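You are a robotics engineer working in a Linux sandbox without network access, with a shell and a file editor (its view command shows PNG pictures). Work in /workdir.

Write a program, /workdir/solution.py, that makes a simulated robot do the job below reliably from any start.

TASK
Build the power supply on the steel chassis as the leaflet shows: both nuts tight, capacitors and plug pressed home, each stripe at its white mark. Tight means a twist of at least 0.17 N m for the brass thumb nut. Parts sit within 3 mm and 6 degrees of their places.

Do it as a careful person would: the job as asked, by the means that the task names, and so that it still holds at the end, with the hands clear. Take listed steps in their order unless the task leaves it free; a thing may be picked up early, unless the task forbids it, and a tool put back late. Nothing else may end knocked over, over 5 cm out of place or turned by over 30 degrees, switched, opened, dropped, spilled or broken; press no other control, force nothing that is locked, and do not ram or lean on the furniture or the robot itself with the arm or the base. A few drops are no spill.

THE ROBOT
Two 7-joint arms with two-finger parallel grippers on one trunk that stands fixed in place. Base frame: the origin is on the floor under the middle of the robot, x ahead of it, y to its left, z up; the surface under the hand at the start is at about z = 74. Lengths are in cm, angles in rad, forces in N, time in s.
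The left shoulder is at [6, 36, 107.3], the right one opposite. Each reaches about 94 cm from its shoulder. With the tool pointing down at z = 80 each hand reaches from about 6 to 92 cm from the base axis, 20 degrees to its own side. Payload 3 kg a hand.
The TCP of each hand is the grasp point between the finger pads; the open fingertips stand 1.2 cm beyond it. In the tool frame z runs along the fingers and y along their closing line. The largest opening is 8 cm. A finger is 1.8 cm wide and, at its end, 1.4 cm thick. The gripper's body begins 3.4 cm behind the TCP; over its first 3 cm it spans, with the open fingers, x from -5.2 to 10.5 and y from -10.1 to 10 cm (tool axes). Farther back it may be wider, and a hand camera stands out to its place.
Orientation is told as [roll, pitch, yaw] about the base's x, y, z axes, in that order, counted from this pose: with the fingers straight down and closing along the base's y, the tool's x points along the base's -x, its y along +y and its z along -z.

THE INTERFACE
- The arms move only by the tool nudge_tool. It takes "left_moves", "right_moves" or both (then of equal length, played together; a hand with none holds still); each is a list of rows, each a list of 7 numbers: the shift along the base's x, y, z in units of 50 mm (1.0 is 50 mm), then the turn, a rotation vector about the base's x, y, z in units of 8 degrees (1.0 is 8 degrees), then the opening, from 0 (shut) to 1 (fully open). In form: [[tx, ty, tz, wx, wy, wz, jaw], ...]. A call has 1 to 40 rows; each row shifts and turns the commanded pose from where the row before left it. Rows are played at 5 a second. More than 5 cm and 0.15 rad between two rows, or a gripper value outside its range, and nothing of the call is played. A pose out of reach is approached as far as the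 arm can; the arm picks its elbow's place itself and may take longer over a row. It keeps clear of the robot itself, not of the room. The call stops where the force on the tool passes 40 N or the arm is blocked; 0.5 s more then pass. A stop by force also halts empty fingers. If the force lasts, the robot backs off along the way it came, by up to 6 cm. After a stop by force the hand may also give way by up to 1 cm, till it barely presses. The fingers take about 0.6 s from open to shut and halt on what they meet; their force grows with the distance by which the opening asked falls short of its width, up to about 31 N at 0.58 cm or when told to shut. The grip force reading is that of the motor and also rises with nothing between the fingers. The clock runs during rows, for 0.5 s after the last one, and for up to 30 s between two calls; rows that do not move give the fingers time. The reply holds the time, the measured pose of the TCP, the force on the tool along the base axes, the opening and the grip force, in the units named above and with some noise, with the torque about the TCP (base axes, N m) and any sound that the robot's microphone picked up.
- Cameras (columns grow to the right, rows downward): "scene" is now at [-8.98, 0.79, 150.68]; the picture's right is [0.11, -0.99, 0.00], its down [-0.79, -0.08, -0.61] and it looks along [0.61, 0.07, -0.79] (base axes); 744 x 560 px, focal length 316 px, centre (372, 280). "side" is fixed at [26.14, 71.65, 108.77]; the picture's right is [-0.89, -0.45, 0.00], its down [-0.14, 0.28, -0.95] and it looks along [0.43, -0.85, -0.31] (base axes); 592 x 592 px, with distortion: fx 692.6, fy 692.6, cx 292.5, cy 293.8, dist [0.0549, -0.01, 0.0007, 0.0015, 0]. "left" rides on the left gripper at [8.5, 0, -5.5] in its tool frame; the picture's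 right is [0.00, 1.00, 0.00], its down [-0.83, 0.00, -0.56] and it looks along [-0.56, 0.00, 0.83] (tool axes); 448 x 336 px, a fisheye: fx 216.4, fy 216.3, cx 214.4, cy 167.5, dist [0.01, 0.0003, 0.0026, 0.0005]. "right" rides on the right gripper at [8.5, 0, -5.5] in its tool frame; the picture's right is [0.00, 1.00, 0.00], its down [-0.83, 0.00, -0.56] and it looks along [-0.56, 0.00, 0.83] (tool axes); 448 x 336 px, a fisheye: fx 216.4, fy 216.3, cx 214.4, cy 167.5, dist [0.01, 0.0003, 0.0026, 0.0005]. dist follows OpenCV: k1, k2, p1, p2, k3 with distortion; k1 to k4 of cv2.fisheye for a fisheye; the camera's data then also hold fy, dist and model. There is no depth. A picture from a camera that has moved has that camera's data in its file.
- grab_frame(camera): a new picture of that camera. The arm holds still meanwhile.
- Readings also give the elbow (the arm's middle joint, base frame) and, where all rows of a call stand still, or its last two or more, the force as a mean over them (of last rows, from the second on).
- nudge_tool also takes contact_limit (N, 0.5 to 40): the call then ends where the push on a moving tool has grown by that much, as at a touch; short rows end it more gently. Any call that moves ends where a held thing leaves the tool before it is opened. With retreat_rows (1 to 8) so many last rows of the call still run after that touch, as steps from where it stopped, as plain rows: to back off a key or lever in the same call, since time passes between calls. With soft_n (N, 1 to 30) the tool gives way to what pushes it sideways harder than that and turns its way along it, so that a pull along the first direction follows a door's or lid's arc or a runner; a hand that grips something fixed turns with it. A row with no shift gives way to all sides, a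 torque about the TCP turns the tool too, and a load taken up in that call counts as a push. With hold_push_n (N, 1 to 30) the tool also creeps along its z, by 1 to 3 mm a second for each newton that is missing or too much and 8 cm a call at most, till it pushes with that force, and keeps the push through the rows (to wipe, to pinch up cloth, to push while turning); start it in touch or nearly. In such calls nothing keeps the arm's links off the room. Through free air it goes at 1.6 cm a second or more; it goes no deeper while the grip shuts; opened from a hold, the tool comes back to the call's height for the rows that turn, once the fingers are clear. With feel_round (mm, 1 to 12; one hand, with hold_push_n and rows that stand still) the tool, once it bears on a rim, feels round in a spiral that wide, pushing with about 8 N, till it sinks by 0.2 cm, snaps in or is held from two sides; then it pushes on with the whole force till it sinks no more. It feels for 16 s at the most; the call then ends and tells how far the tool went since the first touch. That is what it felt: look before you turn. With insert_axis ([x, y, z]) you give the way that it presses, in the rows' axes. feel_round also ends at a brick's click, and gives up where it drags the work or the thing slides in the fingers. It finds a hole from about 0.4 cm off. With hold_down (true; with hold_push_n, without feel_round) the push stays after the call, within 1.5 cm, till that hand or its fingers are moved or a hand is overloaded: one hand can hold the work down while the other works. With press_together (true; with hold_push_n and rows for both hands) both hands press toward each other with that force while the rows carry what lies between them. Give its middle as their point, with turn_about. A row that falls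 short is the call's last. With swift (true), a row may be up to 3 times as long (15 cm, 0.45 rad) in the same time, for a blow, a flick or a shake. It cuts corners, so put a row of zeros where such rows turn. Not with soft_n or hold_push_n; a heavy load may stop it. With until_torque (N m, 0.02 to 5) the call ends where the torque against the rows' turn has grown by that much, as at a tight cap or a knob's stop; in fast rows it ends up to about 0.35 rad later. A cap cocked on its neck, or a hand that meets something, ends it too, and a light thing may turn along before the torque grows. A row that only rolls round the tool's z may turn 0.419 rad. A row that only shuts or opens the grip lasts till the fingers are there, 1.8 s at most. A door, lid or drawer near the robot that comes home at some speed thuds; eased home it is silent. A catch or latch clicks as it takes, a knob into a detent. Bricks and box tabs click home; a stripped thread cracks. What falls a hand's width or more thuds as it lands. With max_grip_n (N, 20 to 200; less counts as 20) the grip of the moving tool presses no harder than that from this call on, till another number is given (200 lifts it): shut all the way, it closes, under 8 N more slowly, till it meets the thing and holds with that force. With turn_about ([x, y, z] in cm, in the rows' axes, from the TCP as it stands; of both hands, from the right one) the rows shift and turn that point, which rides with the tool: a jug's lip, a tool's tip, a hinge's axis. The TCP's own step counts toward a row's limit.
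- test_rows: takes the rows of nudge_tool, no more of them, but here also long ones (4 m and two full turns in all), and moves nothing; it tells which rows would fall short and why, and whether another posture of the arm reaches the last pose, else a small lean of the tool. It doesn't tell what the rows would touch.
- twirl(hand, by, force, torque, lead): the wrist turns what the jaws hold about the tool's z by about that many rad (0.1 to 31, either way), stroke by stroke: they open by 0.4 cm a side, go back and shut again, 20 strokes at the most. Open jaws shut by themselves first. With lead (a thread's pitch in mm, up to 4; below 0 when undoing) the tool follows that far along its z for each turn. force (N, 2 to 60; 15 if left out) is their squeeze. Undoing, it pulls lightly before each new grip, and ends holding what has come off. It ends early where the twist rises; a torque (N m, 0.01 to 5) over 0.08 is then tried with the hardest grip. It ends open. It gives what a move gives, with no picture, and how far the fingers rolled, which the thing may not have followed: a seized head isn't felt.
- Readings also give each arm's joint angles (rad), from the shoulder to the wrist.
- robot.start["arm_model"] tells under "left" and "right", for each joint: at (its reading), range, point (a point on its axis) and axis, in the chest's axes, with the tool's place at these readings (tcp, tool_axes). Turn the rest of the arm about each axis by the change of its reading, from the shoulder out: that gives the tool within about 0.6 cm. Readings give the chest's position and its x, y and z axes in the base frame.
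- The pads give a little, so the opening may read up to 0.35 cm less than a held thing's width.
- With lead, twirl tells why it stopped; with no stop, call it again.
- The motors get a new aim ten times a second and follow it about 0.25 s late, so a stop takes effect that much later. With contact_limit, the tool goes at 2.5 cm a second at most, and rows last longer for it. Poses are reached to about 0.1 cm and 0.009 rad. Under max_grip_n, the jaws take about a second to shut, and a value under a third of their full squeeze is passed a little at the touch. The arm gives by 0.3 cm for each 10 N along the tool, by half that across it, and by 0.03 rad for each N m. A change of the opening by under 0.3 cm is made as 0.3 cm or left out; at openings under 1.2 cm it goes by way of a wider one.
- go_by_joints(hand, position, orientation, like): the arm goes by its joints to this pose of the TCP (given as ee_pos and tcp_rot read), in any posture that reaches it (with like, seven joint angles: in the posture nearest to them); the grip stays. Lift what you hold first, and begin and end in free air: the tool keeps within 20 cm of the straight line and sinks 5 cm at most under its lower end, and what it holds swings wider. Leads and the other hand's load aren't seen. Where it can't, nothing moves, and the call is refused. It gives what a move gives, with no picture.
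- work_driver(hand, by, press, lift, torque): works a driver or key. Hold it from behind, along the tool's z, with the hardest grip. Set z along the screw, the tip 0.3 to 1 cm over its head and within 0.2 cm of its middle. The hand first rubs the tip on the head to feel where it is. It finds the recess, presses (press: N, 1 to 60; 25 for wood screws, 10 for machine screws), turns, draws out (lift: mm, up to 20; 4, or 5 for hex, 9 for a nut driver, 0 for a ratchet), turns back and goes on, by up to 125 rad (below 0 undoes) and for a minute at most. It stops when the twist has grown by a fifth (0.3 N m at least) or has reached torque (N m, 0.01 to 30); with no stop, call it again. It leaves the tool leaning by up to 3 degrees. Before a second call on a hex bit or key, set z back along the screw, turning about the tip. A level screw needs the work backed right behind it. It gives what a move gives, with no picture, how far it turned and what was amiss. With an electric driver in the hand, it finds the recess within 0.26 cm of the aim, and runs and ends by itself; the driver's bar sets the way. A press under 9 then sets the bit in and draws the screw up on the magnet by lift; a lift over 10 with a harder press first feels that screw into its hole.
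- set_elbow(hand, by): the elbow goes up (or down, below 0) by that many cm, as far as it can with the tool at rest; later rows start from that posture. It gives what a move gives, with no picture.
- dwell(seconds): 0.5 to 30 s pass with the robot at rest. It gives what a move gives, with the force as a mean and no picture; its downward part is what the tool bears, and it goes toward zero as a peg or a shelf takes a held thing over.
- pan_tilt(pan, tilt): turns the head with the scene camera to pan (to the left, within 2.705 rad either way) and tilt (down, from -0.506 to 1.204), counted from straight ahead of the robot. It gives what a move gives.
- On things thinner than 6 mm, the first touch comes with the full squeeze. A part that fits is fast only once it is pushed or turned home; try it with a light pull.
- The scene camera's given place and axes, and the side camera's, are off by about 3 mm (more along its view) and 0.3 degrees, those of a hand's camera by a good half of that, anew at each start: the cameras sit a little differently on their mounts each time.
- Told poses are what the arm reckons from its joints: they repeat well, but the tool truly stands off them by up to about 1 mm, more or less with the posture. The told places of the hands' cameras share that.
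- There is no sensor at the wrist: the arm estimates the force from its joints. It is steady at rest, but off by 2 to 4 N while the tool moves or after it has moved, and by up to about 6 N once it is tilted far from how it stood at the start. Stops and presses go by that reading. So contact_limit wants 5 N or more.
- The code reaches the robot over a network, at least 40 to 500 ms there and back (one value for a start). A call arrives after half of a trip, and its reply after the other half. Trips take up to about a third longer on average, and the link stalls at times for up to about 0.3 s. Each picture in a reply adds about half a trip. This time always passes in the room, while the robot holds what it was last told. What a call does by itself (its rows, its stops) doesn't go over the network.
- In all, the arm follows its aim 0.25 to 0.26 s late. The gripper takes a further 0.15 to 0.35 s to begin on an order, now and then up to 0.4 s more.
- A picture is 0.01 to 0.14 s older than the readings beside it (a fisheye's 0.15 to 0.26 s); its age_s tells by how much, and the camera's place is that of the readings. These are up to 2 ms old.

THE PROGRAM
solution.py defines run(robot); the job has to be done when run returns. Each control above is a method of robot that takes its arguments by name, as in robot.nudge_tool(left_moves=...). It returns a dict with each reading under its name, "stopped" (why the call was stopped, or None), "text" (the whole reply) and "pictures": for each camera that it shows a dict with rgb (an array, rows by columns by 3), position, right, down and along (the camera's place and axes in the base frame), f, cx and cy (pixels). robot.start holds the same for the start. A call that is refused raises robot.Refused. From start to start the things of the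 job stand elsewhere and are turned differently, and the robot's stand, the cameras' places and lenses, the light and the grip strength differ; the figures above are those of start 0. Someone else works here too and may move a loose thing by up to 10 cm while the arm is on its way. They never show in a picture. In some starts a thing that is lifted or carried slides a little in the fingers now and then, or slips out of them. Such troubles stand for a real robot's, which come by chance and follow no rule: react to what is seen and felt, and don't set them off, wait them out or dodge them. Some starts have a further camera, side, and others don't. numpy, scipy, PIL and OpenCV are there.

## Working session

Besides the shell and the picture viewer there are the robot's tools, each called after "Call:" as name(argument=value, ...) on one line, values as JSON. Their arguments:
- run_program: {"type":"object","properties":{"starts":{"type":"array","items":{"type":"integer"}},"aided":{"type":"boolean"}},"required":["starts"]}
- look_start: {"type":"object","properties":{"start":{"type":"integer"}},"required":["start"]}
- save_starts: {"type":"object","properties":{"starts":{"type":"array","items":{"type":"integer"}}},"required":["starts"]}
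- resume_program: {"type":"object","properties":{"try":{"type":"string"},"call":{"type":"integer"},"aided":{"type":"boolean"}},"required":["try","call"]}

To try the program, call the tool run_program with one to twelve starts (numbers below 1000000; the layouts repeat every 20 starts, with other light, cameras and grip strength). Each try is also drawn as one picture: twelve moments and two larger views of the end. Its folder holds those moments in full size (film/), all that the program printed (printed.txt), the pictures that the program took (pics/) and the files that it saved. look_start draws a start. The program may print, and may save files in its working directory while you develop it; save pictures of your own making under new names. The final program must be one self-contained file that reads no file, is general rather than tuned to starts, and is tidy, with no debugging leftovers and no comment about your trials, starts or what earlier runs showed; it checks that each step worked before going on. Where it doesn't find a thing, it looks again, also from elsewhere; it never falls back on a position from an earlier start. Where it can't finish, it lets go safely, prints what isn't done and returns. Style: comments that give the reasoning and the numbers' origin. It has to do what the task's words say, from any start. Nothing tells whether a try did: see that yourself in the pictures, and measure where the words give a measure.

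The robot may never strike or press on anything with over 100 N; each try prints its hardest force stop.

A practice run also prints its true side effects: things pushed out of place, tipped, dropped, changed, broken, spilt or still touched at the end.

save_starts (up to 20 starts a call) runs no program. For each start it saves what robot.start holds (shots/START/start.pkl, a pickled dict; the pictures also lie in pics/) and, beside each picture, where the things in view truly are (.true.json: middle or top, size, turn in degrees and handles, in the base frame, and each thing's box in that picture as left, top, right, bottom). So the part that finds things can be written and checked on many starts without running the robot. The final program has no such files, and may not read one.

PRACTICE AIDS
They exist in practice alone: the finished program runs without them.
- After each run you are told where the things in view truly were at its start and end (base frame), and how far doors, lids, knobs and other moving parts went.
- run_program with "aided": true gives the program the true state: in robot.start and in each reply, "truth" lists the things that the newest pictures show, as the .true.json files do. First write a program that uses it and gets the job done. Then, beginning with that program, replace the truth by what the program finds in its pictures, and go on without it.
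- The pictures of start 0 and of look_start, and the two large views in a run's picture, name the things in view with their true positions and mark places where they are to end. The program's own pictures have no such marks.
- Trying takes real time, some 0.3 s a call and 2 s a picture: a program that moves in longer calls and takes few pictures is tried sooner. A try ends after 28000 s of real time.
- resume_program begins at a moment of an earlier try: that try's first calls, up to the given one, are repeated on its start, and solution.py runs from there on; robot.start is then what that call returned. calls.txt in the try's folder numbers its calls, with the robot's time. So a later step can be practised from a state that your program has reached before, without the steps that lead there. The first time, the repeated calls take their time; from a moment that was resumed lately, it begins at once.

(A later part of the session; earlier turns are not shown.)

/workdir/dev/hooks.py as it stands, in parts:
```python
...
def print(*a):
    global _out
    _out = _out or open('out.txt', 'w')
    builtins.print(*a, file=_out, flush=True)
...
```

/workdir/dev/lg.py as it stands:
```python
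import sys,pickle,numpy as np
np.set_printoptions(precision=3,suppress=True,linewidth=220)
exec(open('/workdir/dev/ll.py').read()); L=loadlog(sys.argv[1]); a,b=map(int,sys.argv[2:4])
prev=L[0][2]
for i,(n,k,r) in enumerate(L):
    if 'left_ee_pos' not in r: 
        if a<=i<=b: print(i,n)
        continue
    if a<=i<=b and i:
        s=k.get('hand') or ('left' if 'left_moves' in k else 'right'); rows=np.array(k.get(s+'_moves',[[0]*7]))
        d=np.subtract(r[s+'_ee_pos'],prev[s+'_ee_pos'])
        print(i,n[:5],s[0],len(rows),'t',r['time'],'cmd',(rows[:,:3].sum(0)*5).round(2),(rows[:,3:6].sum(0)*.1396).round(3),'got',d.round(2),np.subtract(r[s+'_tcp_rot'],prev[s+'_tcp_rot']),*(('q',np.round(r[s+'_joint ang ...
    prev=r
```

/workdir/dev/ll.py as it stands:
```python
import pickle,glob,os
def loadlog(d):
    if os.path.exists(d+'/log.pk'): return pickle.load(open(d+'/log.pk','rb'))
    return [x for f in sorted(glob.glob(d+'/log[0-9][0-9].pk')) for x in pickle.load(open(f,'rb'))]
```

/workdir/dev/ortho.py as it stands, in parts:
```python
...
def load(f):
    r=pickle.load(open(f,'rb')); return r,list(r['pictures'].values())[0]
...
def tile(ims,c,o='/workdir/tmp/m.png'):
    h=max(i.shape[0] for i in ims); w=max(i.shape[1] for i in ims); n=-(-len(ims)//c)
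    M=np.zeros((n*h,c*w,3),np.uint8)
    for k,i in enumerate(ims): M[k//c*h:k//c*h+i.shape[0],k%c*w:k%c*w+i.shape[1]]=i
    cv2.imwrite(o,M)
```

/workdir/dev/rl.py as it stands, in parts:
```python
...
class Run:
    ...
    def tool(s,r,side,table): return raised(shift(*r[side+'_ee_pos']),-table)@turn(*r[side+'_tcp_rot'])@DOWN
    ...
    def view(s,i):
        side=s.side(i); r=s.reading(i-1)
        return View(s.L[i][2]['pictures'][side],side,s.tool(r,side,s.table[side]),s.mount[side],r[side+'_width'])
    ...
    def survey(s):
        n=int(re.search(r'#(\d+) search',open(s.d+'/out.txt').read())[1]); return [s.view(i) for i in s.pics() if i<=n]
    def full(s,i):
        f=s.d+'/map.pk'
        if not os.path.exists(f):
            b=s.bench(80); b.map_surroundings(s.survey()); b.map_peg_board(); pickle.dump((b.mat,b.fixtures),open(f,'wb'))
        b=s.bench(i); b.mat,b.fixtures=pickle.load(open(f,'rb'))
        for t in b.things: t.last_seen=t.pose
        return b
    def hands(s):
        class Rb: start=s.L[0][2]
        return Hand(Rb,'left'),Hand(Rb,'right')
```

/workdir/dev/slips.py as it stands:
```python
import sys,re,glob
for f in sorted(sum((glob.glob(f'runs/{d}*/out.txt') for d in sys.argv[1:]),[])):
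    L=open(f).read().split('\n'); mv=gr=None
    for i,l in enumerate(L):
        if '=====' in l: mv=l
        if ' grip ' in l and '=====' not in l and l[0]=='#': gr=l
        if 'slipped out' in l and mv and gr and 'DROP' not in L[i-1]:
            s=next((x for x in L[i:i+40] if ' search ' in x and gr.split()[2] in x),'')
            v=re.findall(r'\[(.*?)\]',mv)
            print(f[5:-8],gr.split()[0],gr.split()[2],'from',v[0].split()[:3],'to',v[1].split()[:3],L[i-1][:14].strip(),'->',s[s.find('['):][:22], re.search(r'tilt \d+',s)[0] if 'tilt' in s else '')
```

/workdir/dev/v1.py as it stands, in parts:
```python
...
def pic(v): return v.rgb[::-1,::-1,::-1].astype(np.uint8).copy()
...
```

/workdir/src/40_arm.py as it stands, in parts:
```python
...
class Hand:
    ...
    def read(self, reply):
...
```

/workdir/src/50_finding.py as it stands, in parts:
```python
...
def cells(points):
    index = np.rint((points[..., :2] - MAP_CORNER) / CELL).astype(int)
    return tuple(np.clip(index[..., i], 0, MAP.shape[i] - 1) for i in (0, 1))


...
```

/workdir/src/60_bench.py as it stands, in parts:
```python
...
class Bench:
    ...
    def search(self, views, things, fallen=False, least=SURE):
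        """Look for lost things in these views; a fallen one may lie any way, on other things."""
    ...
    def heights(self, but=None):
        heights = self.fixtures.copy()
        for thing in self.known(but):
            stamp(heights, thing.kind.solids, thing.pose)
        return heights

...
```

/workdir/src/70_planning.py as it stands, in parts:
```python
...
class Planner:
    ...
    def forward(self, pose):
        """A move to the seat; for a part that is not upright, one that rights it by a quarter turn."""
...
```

```bash
cd /workdir && cat > tmp/h2.py <<'E'
exec(open('/workdir/dev/rl.py').read())
R=Run('/workdir/runs/023_start37')
b=R.full(555); h=b.heights()
im=cv2.applyColorMap(np.clip(np.sqrt(h)*45,0,255).astype(np.uint8),cv2.COLORMAP_JET); im[b.mat&(h==0)]=(90,90,90)
L,Rh=R.hands()
for i in (556,581):
    r=R.L[i][2]; tool,pts,ax=Rh.chain.forward(np.array(r['right_joint angles'])); print(pts.round(1),tool[:3,3])
    for p in [*pts,tool[:3,3]]:
        a,c=cells(p); cv2.circle(im,(int(c),int(a)),3,(255,255,255),1)
im=im[::-1,::-1].copy()
sv=R.survey()
tile([cv2.resize(im,(448,336)),pic(sv[0]),pic(R.view(555)),cv2.resize(R.L[0][2]['pictures']['scene']['rgb'][...,::-1],(448,336))],2,'tmp/m.png')
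E
python3 tmp/h2.py
```

```text
[[  6.  -36.   33.3]
 [  6.  -36.   33.3]
 [ 29.1 -39.3  54.6]
 [ 34.7 -37.8  48.8]
 [ 70.3 -32.6  32.9]
 [ 70.3 -32.6  32.9]
 [ 73.1 -29.6  19.7]] [ 68.483 -27.94   11.036]
[[  6.  -36.   33.3]
 [  6.  -36.   33.3]
 [ 29.1 -39.9  54.5]
 [ 34.7 -38.3  48.7]
 [ 70.3 -32.8  33.1]
 [ 70.3 -32.8  33.1]
 [ 73.1 -29.7  19.9]] [ 68.514 -27.96   11.189]
```

View /workdir/tmp/m.png

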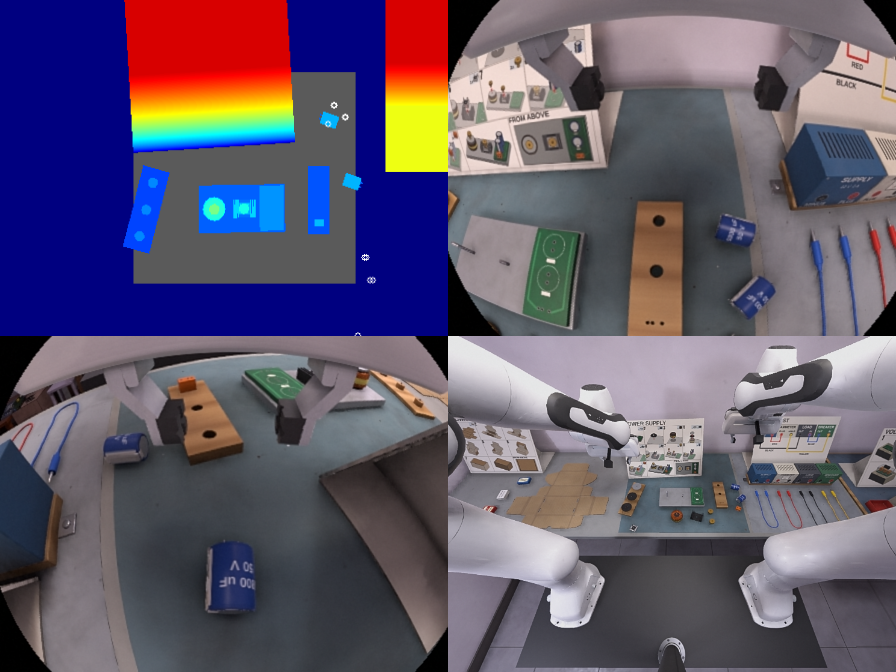

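```bash
cd /workdir && python3 dev/slips.py 016 017 018 019 021 022 023 | tr -d "'" ; for d in runs/019_* runs/021_* runs/023_*; do echo -n "$(basename $d | sed s/start//):$(grep -c '=====' $d/out.txt)/$(grep -c '===== capac' $d/out.txt)/$(grep -c 'slipped out' $d/out.txt)/$(grep -c SLID $d/out.txt) "; done; echo; grep -h "leant" runs/018_start8/out.txt | cut -c1-200; sed -n '50,66p' runs/023_start79/out.txt | cut -c1-170
```

```text
019_start40 #139 transf from [46.10, 9.71, 1.60] to [62.23, 12.42, 3.50] [141 nudge_ -> [52.95 3.06 1.41] err[ tilt 0
019_start40 #319 rectif from [72.72, 6.70, 1.34] to [47.00, -2.50, 1.34] [321 nudge_ -> [70.95 5.92 .80] err[. tilt 0
019_start40 #468 thumb from [48.69, -20.55, 2.55] to [62.22, 12.38, 8.05] [470 nudge_ -> [52.32 -16.83 1.19] er tilt 0
019_start40 #816 capaci from [67.02, -11.96, 4.10] to [65.72, -3.01, 5.10] [818 nudge_ -> [66.97 -12.00 3.21] er tilt 0
019_start42 #193 steel from [54.73, 26.95, 2.95] to [52.32, 12.38, 5.95] [195 nudge_ -> [59.59 37.31 .16] err[ tilt 0
019_start43 #154 transf from [31.73, 10.08, 1.60] to [47.21, 12.44, 3.50] [156 nudge_ -> [35.37 6.03 1.39] err[ tilt 0
019_start43 #695 capaci from [31.91, -18.96, 1.97] to [51.42, -12.57, 4.17] [697 nudge_ -> [36.19 -16.81 1.43] er tilt 90
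019_start48 #404 thumb from [44.98, 9.21, 5.83] to [44.75, 9.47, 5.13] [405 nudge_ -> [45.73 8.61 3.71] err[ tilt 63
021_start29 #713 capaci from [55.37, -25.42, 4.10] to [46.70, -12.78, 5.10] [715 nudge_ -> [55.44 -6.56 1.45] err tilt 89
021_start30 #617 capaci from [63.21, -26.34, 2.86] to [43.75, -3.91, 2.86] [619 nudge_ -> [52.01 -19.11 3.23] er tilt 0
021_start30 #808 plug from [46.20, -18.98, 2.74] to [56.86, -9.92, 3.74] [810 nudge_ -> [50.91 -5.99 .61] err[ tilt 90
021_start30 #841 plug from [51.37, -6.29, 1.48] to [44.49, 4.44, 1.48] [843 nudge_ -> [49.23 -4.75 .59] err[ tilt 90
021_start33 #300 rectif from [37.41, -9.43, 1.34] to [55.89, -2.24, 3.14] [302 nudge_ -> [38.37 -9.22 .79] err[ tilt 0
021_start33 #366 thumb from [44.25, -15.22, 2.55] to [55.84, -2.30, 5.25] [368 nudge_ -> [49.79 -13.87 1.25] er tilt 174
021_start36 #157 transf from [42.53, 32.75, 1.60] to [62.02, -3.47, 3.50] [159 nudge_ -> [56.86 4.97 4.02] err[ tilt 22
021_start36 #366 rectif from [50.97, -32.02, 1.34] to [59.61, 4.14, 3.14] [368 nudge_ -> [51.00 -32.01 .89] err tilt 0
021_start41 #859 capaci from [54.13, -33.63, 1.49] to [39.82, -5.97, 1.49] [861 nudge_ -> [59.96 -24.16 3.22] er tilt 0
023_start31 #240 heat from [42.29, -25.04, 1.40] to [57.28, 2.39, 3.00] [242 nudge_ -> [50.26 -9.34 1.92] err tilt 17
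023_start31 #762 capaci from [41.19, -7.88, 1.97] to [65.32, -16.01, 4.10] [764 nudge_ -> [73.81 -36.10 1.41] er tilt 90
023_start37 #643 capaci from [31.69, -17.48, 1.97] to [55.53, -25.89, 4.09] [645 nudge_ -> [60.59 -46.35 1.38] er tilt 90
023_start63 #467 plug from [39.54, -24.04, 1.48] to [31.65, -18.85, 1.48] [469 nudge_ -> [36.13 -22.90 .69] err tilt 90
023_start63 #698 capaci from [57.51, -12.88, 4.10] to [46.27, -2.63, 5.10] [700 nudge_ -> [57.59 -12.80 3.26] er tilt 0
019_40:22/10/4/0 019_42:8/0/1/0 019_43:21/7/2/0 019_44:26/12/0/0 019_48:8/0/1/0 019_51:55/14/0/0 019_55:18/8/0/0 019_57:13/0/0/0 019_58:8/0/0/0 019_59:28/9/0/0 021_25:15/6/0/0 021_26:12/2/0/0 021_27:15/6/0/0 021_29:19/9/1/0 021_30:20/5/3/2 021_32:15/4/0/0 021_33:9/0/2/0 021_34:17/8/0/0 021_36:16/2/2/0 021_41:17/5/1/2 023_31:16/4/2/2 023_35:16/6/0/2 023_37:14/5/1/0 023_38:15/6/0/0 023_60:17/7/0/0 023_62:0/0/0/0 023_63:17/5/2/2 023_68:13/2/0/0 023_79:3/0/0/1 023_84:15/4/0/0 
   [1123 nudge_tool t=2106.5] the arm was blocked | the left wrist leant on something, up to 17 N
   [1124 nudge_tool t=2107.7]  | the left wrist leant on something, up to 10 N
   [1125 dwell t=2108.8]  | the left wrist leant on something, up to 10 N
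   [1127 nudge_tool t=2110.4] the arm was blocked (hand on something outside) | the left wrist leant on something, up to 22 N
   [1128 nudge_tool t=2112.0] the arm was blocked | the left wrist leant on something, up to 15 N
   [1157 nudge_tool t=2178.3] the arm was blocked | the left wrist leant on something, up to 12 N
   [1158 nudge_tool t=2179.4] the arm was blocked | the left wrist leant on something, up to 16 N
   [1160 nudge_tool t=2182.4]  | the left wrist leant on something, up to 20 N
   [1161 nudge_tool t=2184.1]  | the left wrist leant on something, up to 20 N
   [1162 dwell t=2185.5]  | the left wrist leant on something, up to 20 N
   [1164 nudge_tool t=2187.6]  | the left wrist leant on something, up to 20 N
#150 move ===== rubber disc left thread grip 0 gap 0.80 bite 0.74 cost 3.26 [37.80 26.08 2.95 -1.09 -.00 .00] [53.79 .55 5.65 -1.36 -.00 .00]
#153 base chassi [51.93 7.72 3.09] err[.03 .02 -.01] y104 0.91 [-.01 .00 -.01 .00 -.00 .00]
#156 part rubber [37.81 26.04 2.35] err[.01 .04 .05] 0.91 0.91 1.25 [.00 -.04 -.00 .00 .00 .00]
#160 part rubber [37.80 26.04 2.33] err[.00 .04 .03] 0.93 0.93 1.31 [-.00 -.00 -.01 -.00 -.00 -.00]
#163 shut l p[37.84 26.07 3.00] F[ 2.2  0.5 -0.7] w5.1 [.04 .03 .06 -.00 .00 -.00]
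#165 grip rubber [37.84 26.06 2.33] err[.14 -.44 -.87] t55
   [168 nudge_tool t=296.8] touch | 
#171 SLID rubber [53.76 .56 6.62] err[.16 -.54 -.88] t90 0.15 -0.04 [-.00 .00 .51 -.00 .05 -.00]
Setback: the rubber disc has turned in the fingers.
   [177 nudge_tool t=309.7] touch | 
#191 search rubber disc
#200 search rubber disc
#211 search rubber disc
#222 search rubber disc
#234 search rubber disc
#250 search rubber disc
Setback: the rubber disc was not found.
```

```bash
cd /workdir && python3 dev/lg.py runs/023_start79 160 180 | cut -c1-200; python3 - <<'E'
exec(open('/workdir/dev/rl.py').read())
R=Run('/workdir/runs/023_start79')
for i in range(158,182):
    T=[(t['centre'],t['tilt']) for t in R.L[i][2].get('truth',[]) or [] if 'disc' in t['name']]
    if T: print(i,T)
tile([pic(R.view(i)) for i in (160,165,171)],3,'tmp/m.png')
E
```

```text
160 grab_frame
161 nudge l 7 t 284.5 cmd [-0.07  0.02 -2.48] [ 0.002  0.007 -0.007] got [-0.07  0.04 -2.4 ] [-0.009  0.005 -0.007] p [37.8, 26.06, 77.54] F [3.2, 0.5, -0.6] w 6.8  {'contact_limit': 10}
162 nudge l 4 t 285.9 cmd [ 0.    0.   -0.58] [0. 0. 0.] got [ 0.05  0.01 -0.53] [ 0.     0.    -0.001] p [37.85, 26.07, 77.01] F [2.2, 0.3, -0.5] w 6.8  {'contact_limit': 6}
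163 nudge l 3 t 288.1 cmd [0. 0. 0.] [0. 0. 0.] got [-0.01  0.    0.01] [0. 0. 0.] p [37.84, 26.07, 77.02] F [2.2, 0.5, -0.7] w 5.1  
164 dwell r 1 t 289.2 cmd [0 0 0] [0. 0. 0.] got [0. 0. 0.] [0. 0. 0.] p [30.92, -59.98, 99.08] F [-0.1, 2.0, 2.3] w 8.0  {'seconds': 0.5}
165 grab_frame
166 nudge l 5 t 291.1 cmd [0.  0.  1.5] [0. 0. 0.] got [-0.02 -0.05  1.47] [ 0.002  0.    -0.002] p [37.82, 26.02, 78.49] F [1.7, 0.2, -3.2] w 1.43  
167 nudge l 17 t 295.2 cmd [ 15.97 -25.45   4.27] [ 0.001 -0.003 -0.268] got [ 15.77 -25.54   4.27] [ 0.001  0.009 -0.27 ] p [53.59, 0.48, 82.76] F [-2.6, -0.4, 0.6] w 0.3  
168 nudge l 4 t 296.8 cmd [ 0.2   0.09 -1.03] [-0.008 -0.004  0.002] got [ 0.21 -0.1  -0.79] [ 0.007 -0.011  0.   ] p [53.8, 0.38, 81.97] F [0.9, -0.4, -0.6] w 0.3 STOP {'contact_limit': 10}
169 nudge l 2 t 297.8 cmd [-0.01  0.19 -0.24] [0.001 0.005 0.002] got [-0.04  0.19 -0.16] [-0.008  0.    -0.002] p [53.76, 0.57, 81.81] F [0.7, -1.3, 0.7] w 0.3  {'contact_limit': 10}
170 dwell r 1 t 298.9 cmd [0 0 0] [0. 0. 0.] got [0.01 0.   0.  ] [0. 0. 0.] p [30.92, -59.98, 99.08] F [0.8, 0.5, 3.1] w 8.0  {'seconds': 0.5}
171 grab_frame
172 dwell r 1 t 301.3 cmd [0 0 0] [0. 0. 0.] got [0. 0. 0.] [0. 0. 0.] p [30.92, -59.98, 99.08] F [0.8, 0.5, 3.0] w 8.0  {'seconds': 1}
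173 nudge l 5 t 302.9 cmd [0.  0.  1.5] [0. 0. 0.] got [0.03 0.07 1.36] [0. 0. 0.] p [53.79, 0.65, 83.17] F [1.5, -1.9, -1.7] w 0.3  
174 nudge l 12 t 306.0 cmd [-21.79   2.61  -0.4 ] [-0.001  0.002  0.272] got [-21.79   2.62  -0.31] [-0.002  0.002  0.269] p [32.0, 3.27, 82.86] F [2.2, 1.5, -1.5] w 0.3  
175 nudge l 4 t 307.4 cmd [ 0.    0.   -6.03] [0. 0. 0.] got [-0.02 -0.08 -5.97] [ 0.    -0.002  0.   ] p [31.98, 3.19, 76.89] F [1.1, 0.9, 3.1] w 0.3  
176 nudge l 2 t 308.4 cmd [ 0.02  0.07 -0.06] [0.    0.    0.003] got [0.04 0.04 0.  ] [-0.002  0.     0.   ] p [32.02, 3.23, 76.89] F [0.4, -1.2, 2.8] w 0.3  {'contact_limit': 10}
177 nudge l 16 t 309.7 cmd [ 0.   0.  -2.3] [0. 0. 0.] got [-0.01  0.   -0.01] [0.002 0.002 0.   ] p [32.01, 3.23, 76.88] F [1.7, 0.2, -0.1] w 0.3 STOP {'contact_limit': 6}
178 nudge l 3 t 311.4 cmd [0. 0. 0.] [0. 0. 0.] got [ 0.02 -0.01  0.  ] [0.    0.    0.009] p [32.03, 3.22, 76.88] F [1.8, 0.6, 0.0] w 1.2  
179 nudge l 7 t 313.4 cmd [0. 0. 3.] [0. 0. 0.] got [0.02 0.09 2.97] [0. 0. 0.] p [32.05, 3.31, 79.85] F [1.8, -0.2, -1.0] w 1.2  
180 nudge l 12 t 317.2 cmd [ 8.19  4.96 10.17] [ 0.003 -0.004  1.085] got [ 8.16  4.96 10.2 ] [0.003 0.    1.085] p [40.21, 8.27, 90.05] F [1.2, -0.6, -1.2] w 7.97  
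158 [([37.8, 26.0, 76.3], 0), ([53.8, 0.6, 75.7], 0), ([51.8, 26.6, 76.3], 0)]
159 [([37.8, 26.0, 76.3], 0), ([53.8, 0.6, 75.7], 0), ([51.8, 26.6, 76.3], 0)]
160 [([37.8, 26.0, 76.3], 0), ([53.8, 0.6, 75.7], 0), ([51.8, 26.6, 76.3], 0)]
161 [([37.8, 26.0, 76.3], 0), ([53.8, 0.6, 75.7], 0), ([51.8, 26.6, 76.3], 0)]
162 [([37.8, 26.0, 76.3], 0), ([53.8, 0.6, 75.7], 0), ([51.8, 26.6, 76.3], 0)]
163 [([37.8, 26.1, 76.3], 0), ([53.8, 0.6, 75.7], 0), ([51.8, 26.6, 76.3], 0)]
164 [([37.3, 26.4, 76.6], 35), ([53.8, 0.6, 75.7], 0), ([48.6, 26.6, 75.2], 0)]
165 [([37.7, 26.5, 77.2], 55), ([53.8, 0.6, 75.7], 0), ([49.0, 26.4, 75.2], 0)]
166 [([37.6, 26.4, 78.2], 58), ([53.8, 0.6, 75.7], 0), ([48.8, 26.5, 75.8], 7)]
167 [([53.5, 1.1, 82.4], 90), ([54.0, 0.5, 75.7], 0), ([53.5, 23.0, 75.1], 0)]
168 [([53.7, 0.9, 81.6], 90), ([54.2, 0.5, 75.7], 0), ([53.5, 23.0, 75.1], 0)]
169 [([53.6, 1.1, 81.5], 90), ([54.2, 0.5, 75.7], 0), ([53.5, 23.0, 75.1], 0)]
170 [([53.6, 1.1, 81.5], 90), ([54.2, 0.5, 75.7], 0), ([53.5, 23.0, 75.1], 0)]
171 [([53.6, 1.1, 81.5], 90), ([54.2, 0.5, 75.7], 0), ([53.5, 23.0, 75.1], 0)]
172 [([53.6, 1.1, 81.5], 90), ([54.2, 0.5, 75.7], 0), ([53.5, 23.0, 75.1], 0)]
173 [([53.7, 1.2, 82.9], 90), ([54.2, 0.5, 75.7], 0), ([53.5, 23.0, 75.1], 0)]
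174 [([31.7, 3.8, 82.5], 90), ([54.2, 0.5, 75.7], 0), ([53.5, 23.0, 75.1], 0)]
175 [([31.7, 3.7, 76.6], 90), ([54.2, 0.5, 75.7], 0), ([53.5, 23.0, 75.1], 0)]
176 [([31.8, 3.7, 76.6], 90), ([54.2, 0.5, 75.7], 0), ([53.5, 23.0, 75.1], 0)]
177 [([31.8, 3.8, 76.6], 90), ([54.2, 0.5, 75.7], 0), ([53.5, 23.0, 75.1], 0)]
178 [([31.6, 4.0, 76.6], 90), ([54.2, 0.5, 75.7], 0), ([53.5, 23.0, 75.1], 0)]
179 [([31.6, 4.0, 76.6], 90), ([54.2, 0.5, 75.7], 0), ([53.5, 23.0, 75.1], 0)]
180 [([31.6, 4.0, 76.6], 90), ([54.2, 0.5, 75.7], 0), ([53.5, 23.0, 75.1], 0)]
181 [([31.6, 4.0, 76.6], 90), ([54.2, 0.5, 75.7], 0), ([53.5, 23.0, 75.1], 0)]
```

View /workdir/tmp/m.png

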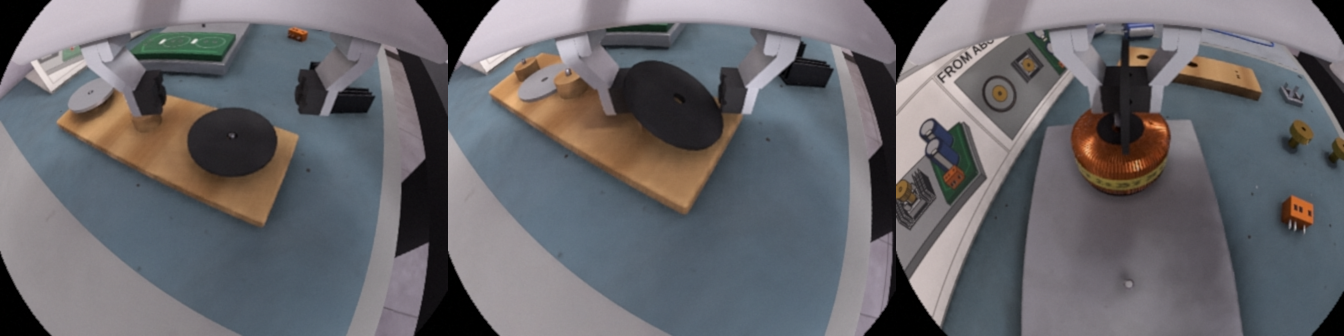

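```bash
cd /workdir && sed -n '761,766p' runs/023_start31/calls.txt | cut -c1-120; sed -n '161,165p' runs/023_start79/calls.txt | cut -c1-120; python3 - <<'E'
exec(open('/workdir/dev/rl.py').read())
R=Run('/workdir/runs/023_start31')
k=R.L[764][1]
open('solution.py','w').write(f'''
K={k!r}
def run(robot):
    def show(tag,r):
        print(tag,r.get("time"),r.get("right_ee_pos"),r.get("right_width"),r["stopped"],[(t["centre"],t["yaw"],t["tilt"]) for t in r.get("truth",[]) if "blue cap" in t["name"] and abs(t["centre"][0]-59.3)>.2])
    show("start",robot.start)
    show("move",robot.nudge_tool(**K))
    for i in range(14):
        show("t",robot.test_rows(right_moves=[[0,0,0,0,0,0,0]]) if i%2==0 else robot.grab_frame(camera="scene"))
''')
E
```

```text
761 1461.9 s dwell
762 1462.0 s grab_frame
763 1463.7 s nudge_tool
764 1465.6 s nudge_tool
765 1467.2 s dwell
766 1468.8 s nudge_tool
161 284.5 s nudge_tool
162 285.9 s nudge_tool
163 288.1 s nudge_tool
164 289.2 s dwell
165 289.3 s grab_frame
```

Call:
resume_program(try="023_start31", call=763, aided=true)

```text
start 31: the program ran to its end; ended at 1467 s after 15 calls; force stops 0; side effects: none; picture: runs/024_start31/film.png
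truly, at the start (base frame, cm): steel chassis middle [57.3, 5.0, 77.1], turned -90.0 degrees; rubber disc middle [44.4, 31.6, 76.3], turned 63.0 degrees; rubber disc middle [50.6, 28.4, 76.3], turned 63.0 degrees; steel disc middle [56.8, 25.2, 76.3], turned 63.0 degrees; ring transformer middle [69.6, 7.3, 75.5], turned -84.0 degrees; finned heat sink middle [44.3, -24.9, 75.0], turned 3.0 degrees; square rectifier middle [41.6, -6.7, 74.9], turned -12.0 degrees; brass thumb nut middle [41.7, 0.8, 75.2], turned -26.0 degrees; brass thumb nut middle [38.1, -14.8, 75.2], turned 97.0 degrees; blue capacitor middle [67.2, -22.9, 75.5], turned 121.0 degrees; blue capacitor middle [60.0, -22.9, 75.5], turned 65.0 degrees; orange terminal plug middle [47.6, -18.8, 74.7], turned -152.0 degrees; peg board middle [50.6, 28.4, 75.3], turned -117.0 degrees; blue banana plug middle [60.7, -35.6, 74.6], turned 90.0 degrees; capacitor block middle [59.3, -15.5, 74.7], turned -90.0 degrees; brown mailer right inner wall middle [52.6, 47.1, 74.1], turned to 0.0 degrees (shut 90.0, open 0.0)
truly, at the end (base frame, cm): steel chassis middle [57.1, 5.0, 77.1], turned -90.0 degrees; rubber disc middle [57.0, 12.4, 79.0], turned 49.0 degrees; rubber disc middle [57.0, 12.4, 75.7], turned 48.0 degrees; steel disc middle [57.0, 12.5, 79.3], turned 48.0 degrees; ring transformer middle [57.1, 12.4, 77.4], turned -114.0 degrees; finned heat sink middle [57.1, 4.4, 76.6], turned 90.0 degrees; square rectifier middle [57.1, 4.4, 76.8], turned 0.0 degrees; brass thumb nut middle [57.1, 4.4, 77.9], turned -74.0 degrees; brass thumb nut middle [57.1, 12.4, 80.7], turned 115.0 degrees; blue capacitor middle [36.8, -0.6, 75.5], turned -149.0 degrees; blue capacitor middle [59.3, -15.5, 77.2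], turned -105.0 degrees; orange terminal plug middle [53.5, -15.7, 75.9], turned 91.0 degrees; capacitor block middle [59.3, -15.5, 74.7], turned -90.0 degrees; brown mailer right front ear middle [43.1, 56.4, 74.1], turned to -0.0 degrees (shut 90.0, open 0.0); brown mailer front wall middle [43.0, 68.0, 74.1], turned to -0.0 degrees (shut 90.0, open 0.0); blue banana lead middle [48.5, -38.2, 74.3]
truly, parts that move: brown mailer right inner wall turns from 90 (shut) to 0 (open) degrees: 0 at the start, 0 to 0 on the way, 0 at the end; brown mailer right front ear turns from 90 (shut) to 0 (open) degrees: -0 at the start, -0 to -0 on the way, -0 at the end; brown mailer front wall turns from 90 (shut) to 0 (open) degrees: -0 at the start, -0 to -0 on the way, -0 at the end; brown mailer right outer wall turns from 90 (shut) to 0 (open) degrees: -0 at the start, -0 to -0 on the way, -0 at the end; brown mailer right wall top turns from 90 (shut) to 0 (open) degrees: 0 at the start, 0 to 0 on the way, 0 at the end
start 1463.7 [41.17, -7.85, 77.57] 2.91 None [([41.7, -8.6, 77.0], -148.0, 90)]
move 1465.4 [43.62, -8.63, 84.25] 0.0 stopped in row 6 (right hand): the held thing left the tool; the commanded pose is now the measured one [([36.7, -0.4, 75.8], 165.0, 96)]
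t None None None None [([36.7, -0.4, 75.6], -173.0, 92)]
t None None None None [([36.8, -0.6, 75.5], -149.0, 90)]
t None None None None [([36.8, -0.6, 75.5], -149.0, 90)]
t None None None None [([36.8, -0.6, 75.5], -149.0, 90)]
t None None None None [([36.8, -0.6, 75.5], -149.0, 90)]
t None None None None [([36.8, -0.6, 75.5], -149.0, 90)]
t None None None None [([36.8, -0.6, 75.5], -149.0, 90)]
t None None None None [([36.8, -0.6, 75.5], -149.0, 90)]
t None None None None [([36.8, -0.6, 75.5], -149.0, 90)]
t None None None None [([36.8, -0.6, 75.5], -149.0, 90)]
t None None None None [([36.8, -0.6, 75.5], -149.0, 90)]
t None None None None [([36.8, -0.6, 75.5], -149.0, 90)]
t None None None None [([36.8, -0.6, 75.5], -149.0, 90)]
t None None None None [([36.8, -0.6, 75.5], -149.0, 90)]
```

```bash
cd /workdir && cat > solution.py <<'E'
import numpy as np
def run(robot):
    def T(r): return [(t["name"][:3],t["centre"],t["tilt"]) for t in r.get("truth",[]) if ("disc" in t["name"] or "peg" in t["name"]) and t["centre"][1]>15]
    def row(d,j,n=1): return robot.nudge_tool(left_moves=[[d[0]/5,d[1]/5,d[2]/5,0,0,0,j]]+[[0,0,0,0,0,0,j]]*(n-1))
    r=robot.start; p0=np.array(r["left_ee_pos"]); print(p0,T(r))
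    c,s=np.cos(-1.09),np.sin(-1.09); X=np.array([c,s,0]); Y=np.array([-s,c,0]); Z=np.array([0,0,1.])
    robot.grab_frame(camera="left")
    for o in [0*X,0*X,0*X,.08*Y,-.08*Y,.15*X,-.15*X,.16*Y,-.16*Y,.3*Z,-.3*Z,-.6*Z,.25*Y,-.25*Y,.4*X,-.4*X]:
        r=row(p0+o-r["left_ee_pos"],.85,2)
        a=row([0,0,0],0,3); b=robot.dwell(seconds=2)
        print(np.round([(np.array(b["left_ee_pos"])-p0)@v for v in (X,Y,Z)],2),a["left_width"],b["left_width"],b["left_grasp_force"],b["left_wrist_force"],T(b))
        if any(t[2]>5 for t in T(b)): break
        r=row([0,0,0],.85,3)
E
python3 - <<'E'
exec(open('/workdir/dev/rl.py').read())
import glob
for d in sorted(glob.glob('/workdir/runs/023*')+glob.glob('/workdir/runs/021*')):
    L=pickle.load(open(d+'/log00.pk','rb'))
    print(d[-11:],max(l[2].get('left_grasp_force',0) for l in L),end='; ')
E
```

```text
021_start25 27.6; 021_start26 40.4; 021_start27 31.3; 021_start29 0.2; 021_start30 27.4; 021_start32 34.4; 021_start33 40.7; 021_start34 41.4; 021_start36 35.4; 021_start41 0.2; 023_start31 31.6; 023_start35 24.5; 023_start37 26.5; 023_start38 33.8; 023_start60 26.8; 023_start62 0.2; 023_start63 34.5; 023_start68 28.7; 023_start79 24.4; 023_start84 30.7; 
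```

Call:
resume_program(try="023_start79", call=162, aided=true)

```text
start 79: the program ran to its end; ended at 313 s after 16 calls; force stops 0; side effects: psu pegs is still touched; psu pad0 is still touched; picture: runs/025_start79/film.png
truly, at the start (base frame, cm): steel chassis middle [51.9, 7.7, 77.1], turned 104.0 degrees; rubber disc middle [37.8, 26.0, 76.3], turned 92.0 degrees; rubber disc middle [44.8, 26.3, 76.3], turned 92.0 degrees; steel disc middle [51.8, 26.6, 76.3], turned 92.0 degrees; ring transformer middle [38.7, 36.0, 75.5], turned -125.0 degrees; finned heat sink middle [32.6, 13.9, 75.0], turned -54.0 degrees; square rectifier middle [34.8, -15.8, 74.9], turned 3.0 degrees; brass thumb nut middle [37.9, -6.5, 75.2], turned 104.0 degrees; brass thumb nut middle [31.7, -6.0, 75.2], turned -90.0 degrees; blue capacitor middle [65.6, -24.4, 75.5], turned 57.0 degrees; blue capacitor middle [57.8, -25.2, 75.5], turned 29.0 degrees; orange terminal plug middle [40.1, 2.1, 74.7], turned -13.0 degrees; peg board middle [44.8, 26.3, 75.3], turned -88.0 degrees; capacitor block middle [49.3, -15.5, 74.7], turned -90.0 degrees; leaflet middle [72.8, 5.8, 87.3], turned -92.0 degrees; brown mailer right inner wall middle [42.5, 47.1, 74.1], turned to 0.0 degrees (shut 90.0, open 0.0)
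truly, at the end (base frame, cm): steel chassis middle [51.9, 7.7, 77.1], turned 104.0 degrees; rubber disc middle [37.8, 26.5, 77.2], turned 111.0 degrees; rubber disc middle [53.8, 0.6, 75.7], turned 62.0 degrees; steel disc middle [48.8, 26.3, 75.1], turned 93.0 degrees; ring transformer middle [53.8, 0.5, 77.4], turned -170.0 degrees; finned heat sink middle [32.6, 13.9, 75.0], turned -54.0 degrees; square rectifier middle [34.8, -15.8, 74.9], turned 3.0 degrees; brass thumb nut middle [37.9, -6.5, 75.2], turned 104.0 degrees; brass thumb nut middle [31.7, -6.0, 75.2], turned -90.0 degrees; blue capacitor middle [65.6, -24.4, 75.5], turned 57.0 degrees; blue capacitor middle [57.8, -25.2, 75.5], turned 29.0 degrees; orange terminal plug middle [40.1, 2.1, 74.7], turned -13.0 degrees; peg board middle [45.2, 27.1, 75.3], turned -90.0 degrees; brown mailer right inner wall middle [42.5, 47.1, 74.1], turned to 0.0 degrees (shut 90.0, open 0.0); brown mailer right wall top middle [42.5, 51.0, 74.1], turned to 0.0 degrees (shut 90.0, open 0.0); red banana lead middle [38.5, -50.2, 74.3]
truly, parts that move: brown mailer right inner wall turns from 90 (shut) to 0 (open) degrees: 0 at the start, 0 to 0 on the way, 0 at the end; brown mailer right front ear turns from 90 (shut) to 0 (open) degrees: -0 at the start, -0 to -0 on the way, -0 at the end; brown mailer front wall turns from 90 (shut) to 0 (open) degrees: -0 at the start, -0 to -0 on the way, -0 at the end; brown mailer right outer wall turns from 90 (shut) to 0 (open) degrees: -0 at the start, -0 to -0 on the way, -0 at the end; brown mailer right wall top turns from 90 (shut) to 0 (open) degrees: 0 at the start, 0 to 0 on the way, 0 at the end
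[37.85 26.04 77.01] [('rub', [37.8, 26.0, 76.3], 0), ('ste', [51.8, 26.6, 76.3], 0), ('peg', [44.8, 26.3, 75.3], 0)]
[-0.01 -0.    0.01] 5.1 5.1 23.6 [2.2, 0.5, -0.7] [('rub', [37.8, 26.1, 76.3], 0), ('ste', [51.8, 26.6, 76.3], 0), ('peg', [44.8, 26.3, 75.3], 0)]
[-0.01 -0.   -0.05] 5.1 5.1 23.7 [1.8, 0.1, -1.4] [('rub', [37.8, 26.1, 76.4], 0), ('ste', [51.8, 26.6, 76.3], 0), ('peg', [44.8, 26.3, 75.3], 0)]
[-0.01 -0.   -0.04] 5.1 5.1 23.8 [1.8, 0.0, -1.3] [('rub', [37.8, 26.1, 76.3], 0), ('ste', [51.8, 26.6, 76.3], 0), ('peg', [44.8, 26.3, 75.3], 0)]
[0.03 0.17 0.48] 1.45 1.43 23.5 [2.4, 2.0, 14.1] [('rub', [37.8, 26.5, 77.2], 58), ('ste', [48.8, 26.3, 75.1], 0), ('peg', [45.2, 27.1, 75.3], 0)]
```

```bash
cd /workdir && cat > solution.py <<'E'
import numpy as np
def run(robot):
    def T(r): return [(t["centre"],t["tilt"]) for t in r.get("truth",[]) if ("rubber" in t["name"] or "peg" in t["name"]) and t["centre"][1]>15]
    def row(d,j,n=1,**k): return robot.nudge_tool(left_moves=[[d[0]/5,d[1]/5,d[2]/5,0,0,0,j]]+[[0,0,0,0,0,0,j]]*(n-1),**k)
    r=robot.start; p0=np.array(r["left_ee_pos"]); print(p0,T(r))
    c,s=np.cos(-1.09),np.sin(-1.09); X=np.array([c,s,0]); Y=np.array([-s,c,0]); Z=np.array([0,0,1.])
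    robot.grab_frame(camera="left")
    for dz,g in (-.4,20),(-.4,200),(0,20),(0,200):
      print('--',dz,g)
      for o in [.1*Y,.2*Y,.35*Y,0*Y,-.3*Y,0*Y+.2*X,.15*Y-.2*X,-.1*Y]:
        r=row(p0+o+dz*Z-r["left_ee_pos"],.85,2,max_grip_n=g)
        q=np.array(r["left_ee_pos"])
        a=row([0,0,0],0,3); b=robot.dwell(seconds=2)
        print(np.round([(q-p0)@v for v in (X,Y,Z)],2),a["left_width"],b["left_width"],b["left_grasp_force"],b["left_wrist_force"],*T(b))
        if any(t[1]>5 for t in T(b)): return
        r=row([0,0,0],.85,3)
E
```

```text
(no output)
```

Call:
resume_program(try="023_start79", call=162, aided=true)

```text
start 79: the program ran to its end; ended at 516 s after 129 calls; force stops 0; side effects: none; picture: runs/026_start79/film.png
truly, at the start (base frame, cm): steel chassis middle [51.9, 7.7, 77.1], turned 104.0 degrees; rubber disc middle [37.8, 26.0, 76.3], turned 92.0 degrees; rubber disc middle [44.8, 26.3, 76.3], turned 92.0 degrees; steel disc middle [51.8, 26.6, 76.3], turned 92.0 degrees; ring transformer middle [38.7, 36.0, 75.5], turned -125.0 degrees; finned heat sink middle [32.6, 13.9, 75.0], turned -54.0 degrees; square rectifier middle [34.8, -15.8, 74.9], turned 3.0 degrees; brass thumb nut middle [37.9, -6.5, 75.2], turned 104.0 degrees; brass thumb nut middle [31.7, -6.0, 75.2], turned -90.0 degrees; blue capacitor middle [65.6, -24.4, 75.5], turned 57.0 degrees; blue capacitor middle [57.8, -25.2, 75.5], turned 29.0 degrees; orange terminal plug middle [40.1, 2.1, 74.7], turned -13.0 degrees; peg board middle [44.8, 26.3, 75.3], turned -88.0 degrees; capacitor block middle [49.3, -15.5, 74.7], turned -90.0 degrees; leaflet middle [72.8, 5.8, 87.3], turned -92.0 degrees; brown mailer right inner wall middle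 [42.5, 47.1, 74.1], turned to 0.0 degrees (shut 90.0, open 0.0)
truly, at the end (base frame, cm): steel chassis middle [51.9, 7.7, 77.1], turned 104.0 degrees; rubber disc middle [37.8, 26.0, 76.3], turned 103.0 degrees; rubber disc middle [53.8, 0.6, 75.7], turned 62.0 degrees; steel disc middle [51.8, 26.7, 76.3], turned 92.0 degrees; ring transformer middle [53.8, 0.5, 77.4], turned -170.0 degrees; finned heat sink middle [32.6, 13.9, 75.0], turned -54.0 degrees; square rectifier middle [34.8, -15.8, 74.9], turned 3.0 degrees; brass thumb nut middle [37.9, -6.5, 75.2], turned 104.0 degrees; brass thumb nut middle [31.7, -6.0, 75.2], turned -90.0 degrees; blue capacitor middle [65.6, -24.4, 75.5], turned 57.0 degrees; blue capacitor middle [57.8, -25.2, 75.5], turned 29.0 degrees; orange terminal plug middle [40.1, 2.1, 74.7], turned -13.0 degrees; peg board middle [44.9, 26.4, 75.3], turned -87.0 degrees; brown mailer right inner wall middle [42.5, 47.1, 74.1], turned to 0.0 degrees (shut 90.0, open 0.0); brown mailer right wall top middle [42.5, 51.0, 74.1], turned to 0.0 degrees (shut 90.0, open 0.0); red banana lead middle [38.5, -50.2, 74.3]
truly, parts that move: brown mailer right inner wall turns from 90 (shut) to 0 (open) degrees: 0 at the start, 0 to 0 on the way, 0 at the end; brown mailer right wall top turns from 90 (shut) to 0 (open) degrees: 0 at the start, 0 to 0 on the way, 0 at the end
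 [2.4, -1.2, -1.7] ([37.8, 25.9, 76.4], 0) ([44.9, 26.3, 75.3], 0)
-- -0.4 200
[ 0.03  0.06 -0.4 ] 4.95 4.95 23.9 [2.0, -1.4, -1.6] ([38.0, 26.0, 76.4], 0) ([44.9, 26.3, 75.3], 0)
[-0.03  0.23 -0.4 ] 4.95 4.95 24.0 [2.0, -1.4, -1.6] ([38.1, 26.1, 76.4], 0) ([45.1, 26.4, 75.3], 0)
[ 0.02  0.3  -0.38] 4.95 4.95 23.9 [1.6, -1.0, -1.2] ([38.2, 26.1, 76.4], 0) ([45.1, 26.4, 75.3], 0)
[ 0.02  0.04 -0.39] 4.95 4.95 24.2 [2.0, -0.7, -1.8] ([37.9, 26.0, 76.4], 0) ([45.0, 26.3, 75.3], 0)
[-0.05 -0.32 -0.4 ] 4.95 4.95 24.0 [2.8, -0.6, -2.2] ([37.6, 25.8, 76.4], 0) ([44.6, 26.2, 75.3], 0)
[ 0.27 -0.04 -0.39] 4.95 4.95 24.3 [2.2, -0.1, -2.4] ([37.9, 26.0, 76.4], 1) ([44.8, 26.3, 75.3], 0)
[-0.22  0.21 -0.37] 4.95 4.95 24.3 [2.7, -0.2, -1.3] ([38.0, 26.1, 76.4], 1) ([45.0, 26.4, 75.3], 0)
[-0.02 -0.11 -0.46] 4.95 4.95 24.3 [1.9, 0.0, -2.1] ([37.8, 25.9, 76.4], 1) ([44.8, 26.3, 75.3], 0)
-- 0 20
[-0.04  0.12 -0.02] 4.97 4.97 18.9 [1.1, -0.1, -2.3] ([38.0, 26.0, 76.4], 0) ([44.9, 26.3, 75.3], 0)
[ 0.03  0.21 -0.01] 4.97 4.97 19.6 [1.1, 0.1, -1.3] ([38.1, 26.1, 76.4], 0) ([45.0, 26.4, 75.3], 0)
[ 0.06  0.31 -0.04] 4.97 4.97 19.2 [1.3, 0.2, -1.7] ([38.2, 26.1, 76.4], 1) ([45.1, 26.4, 75.3], 0)
[-0.05  0.06 -0.02] 4.97 4.97 19.1 [1.4, 0.5, -1.9] ([37.9, 26.0, 76.4], 0) ([44.9, 26.3, 75.3], 0)
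[-0.02 -0.34 -0.03] 4.97 4.97 18.8 [1.2, -0.4, -2.1] ([37.6, 25.8, 76.3], 0) ([44.6, 26.2, 75.3], 0)
[ 0.26 -0.09 -0.02] 4.97 4.97 18.4 [0.0, 0.3, -2.3] ([37.8, 26.0, 76.4], 0) ([44.7, 26.3, 75.3], 0)
[-0.2   0.25 -0.02] 4.95 4.95 19.0 [0.2, 0.5, 0.2] ([38.1, 26.1, 76.3], 0) ([45.0, 26.4, 75.3], 0)
[-0.05 -0.04  0.01] 4.97 4.97 18.8 [0.8, 0.5, -2.3] ([37.8, 26.0, 76.4], 0) ([44.9, 26.3, 75.3], 0)
-- 0 200
[0.01 0.1  0.01] 4.97 4.97 24.1 [0.8, 0.7, -1.9] ([37.9, 26.0, 76.4], 0) ([44.9, 26.3, 75.3], 0)
[0.06 0.17 0.02] 4.97 4.97 24.0 [0.2, 0.7, -1.9] ([38.0, 26.1, 76.4], 0) ([45.0, 26.4, 75.3], 0)
[-0.03  0.42  0.03] 4.97 4.97 24.4 [0.1, 0.0, -2.0] ([38.2, 26.2, 76.4], 1) ([45.2, 26.5, 75.3], 0)
[-0.01 -0.08 -0.02] 4.97 4.97 24.3 [0.0, -0.1, -1.6] ([37.8, 26.0, 76.4], 0) ([44.8, 26.3, 75.3], 0)
[-0.03 -0.3  -0.03] 4.97 4.97 23.7 [-0.2, 0.0, -1.6] ([37.6, 25.9, 76.4], 0) ([44.6, 26.3, 75.3], 0)
[ 0.16  0.04 -0.03] 4.97 4.97 23.7 [0.0, 0.0, -2.2] ([37.9, 26.0, 76.4], 1) ([44.9, 26.4, 75.3], 0)
[-0.11  0.18 -0.02] 4.97 4.97 23.8 [0.9, 0.0, -1.8] ([38.0, 26.0, 76.4], 0) ([44.9, 26.4, 75.3], 0)
[ 0.01 -0.07  0.  ] 4.97 4.97 23.3 [0.9, 0.1, -2.3] ([37.8, 25.9, 76.4], 1) ([44.9, 26.4, 75.3], 0)
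```

```bash
cd /workdir && head -8 runs/026_start79/printed.txt; python3 - <<'E'
import glob,re,collections
D=collections.defaultdict(list)
for f in sorted(glob.glob('/workdir/runs/0*/out.txt')):
    if int(f.split('/')[3][:3])<16: continue
    k=None
    for l in open(f):
        if '=====' in l: k=l.split()[3]; w=None
        if k in('rubber','steel'):
            if ' shut ' in l: w=float(re.search(r' w([\d.]+)',l)[1])
            if ' down ' in l and w: D[k].append((w,float(re.search(r' w([\d.]+)',l)[1])))
            if 'Setback' in l and w: D[k].append((w,0)); w=None
for k,v in D.items(): print(k,sorted(collections.Counter(v).items()))
E
```

```text
[37.85 26.04 77.01] [([37.8, 26.0, 76.3], 0), ([44.8, 26.3, 75.3], 0)]
-- -0.4 20
[ 0.03  0.1  -0.42] 5.08 5.08 19.3 [3.0, -0.1, -1.0] ([37.9, 26.1, 76.4], 0) ([44.8, 26.3, 75.3], 0)
[-0.08  0.14 -0.42] 5.08 5.08 18.6 [2.5, -0.2, -0.6] ([38.0, 26.1, 76.4], 0) ([44.9, 26.4, 75.3], 0)
[ 0.02  0.35 -0.43] 5.08 5.08 18.3 [2.7, -0.7, -0.8] ([38.1, 26.3, 76.4], 0) ([45.0, 26.4, 75.3], 0)
[ 0.01  0.04 -0.43] 5.05 5.05 18.9 [3.3, -0.3, -1.2] ([37.9, 26.1, 76.4], 0) ([44.9, 26.4, 75.3], 0)
[-0.04 -0.26 -0.41] 4.97 4.97 18.9 [3.6, 0.1, -2.0] ([37.6, 25.8, 76.4], 0) ([44.7, 26.2, 75.3], 0)
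[ 0.22 -0.03 -0.39] 4.95 4.95 18.8 [2.1, -0.9, -1.2] ([37.9, 26.0, 76.4], 0) ([44.8, 26.3, 75.3], 0)
rubber [((4.93, 4.93), 2), ((4.96, 4.93), 1), ((4.97, 0), 1), ((4.97, 4.97), 1), ((4.98, 4.98), 3), ((4.99, 4.99), 4), ((5.0, 5.0), 1), ((5.01, 5.01), 1), ((5.02, 4.98), 1), ((5.02, 5.0), 2), ((5.02, 5.02), 3), ((5.03, 0), 1), ((5.03, 5.02), 1), ((5.03, 5.03), 2), ((5.05, 5.05), 1), ((5.06, 0), 1), ((5.06, 5.06), 5), ((5.07, 5.07), 3), ((5.08, 0), 3), ((5.08, 5.08), 12), ((5.09, 0), 1), ((5.09, 5.09), 6), ((5.1, 0), 1), ((5.1, 5.1), 12), ((5.1, 5.12), 1), ((5.11, 4.99), 1), ((5.11, 5.11), 3), ((5.12, 0), 1), ((5.12, 5.12), 3), ((5.13, 5.13), 1)]
steel [((4.55, 0), 1), ((4.56, 4.56), 3), ((4.59, 4.59), 4), ((4.6, 4.6), 1), ((4.62, 4.62), 2), ((4.64, 4.64), 1), ((4.65, 4.65), 3), ((4.66, 0), 2), ((4.67, 4.67), 4), ((4.68, 4.68), 2), ((4.69, 0), 1), ((4.69, 4.69), 3), ((4.7, 4.66), 1), ((4.7, 4.7), 5), ((4.71, 4.71), 3)]
```

```bash
cd /workdir && cat > solution.py <<'E'
import numpy as np
def run(robot):
    def T(r): return [t for t in r.get("truth",[]) if "rubber" in t["name"] and t["centre"][1]>15][0]
    def row(d,j,n=1,w=0,**k): return robot.nudge_tool(left_moves=[[d[0]/5,d[1]/5,d[2]/5,0,0,w,j]]+[[0,0,0,0,0,0,j]]*(n-1),**k)
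    r=robot.start; p0=np.array(r["left_ee_pos"]); y0=r["left_tcp_rot"][2]; d0=T(r)["yaw"]
    c,s=np.cos(-1.09),np.sin(-1.09); X=np.array([c,s,0]); Y=np.array([-s,c,0]); Z=np.array([0,0,1.])
    robot.grab_frame(camera="left")
    for dz,g in (-.4,20),(0,20),(-.4,200),(0,200):
      print('\n--',dz,g,end=': ')
      for o in [0*Y,.08*Y,.16*Y,.05*Y]*4:
        w=np.clip((y0+np.radians(T(r)["yaw"]-d0)-r["left_tcp_rot"][2])/np.radians(8),-1,1)
        r=row(p0+o+dz*Z-r["left_ee_pos"],.85,2,w,max_grip_n=g)
        a=row([0,0,0],0,3); b=robot.dwell(seconds=1.5)
        print(b["left_width"],int(T(b)["yaw"]),end='; ')
        if T(b)["tilt"]>5: return print('TIPPED')
        r=row([0,0,0],.85,3)
E
```

```text
(no output)
```

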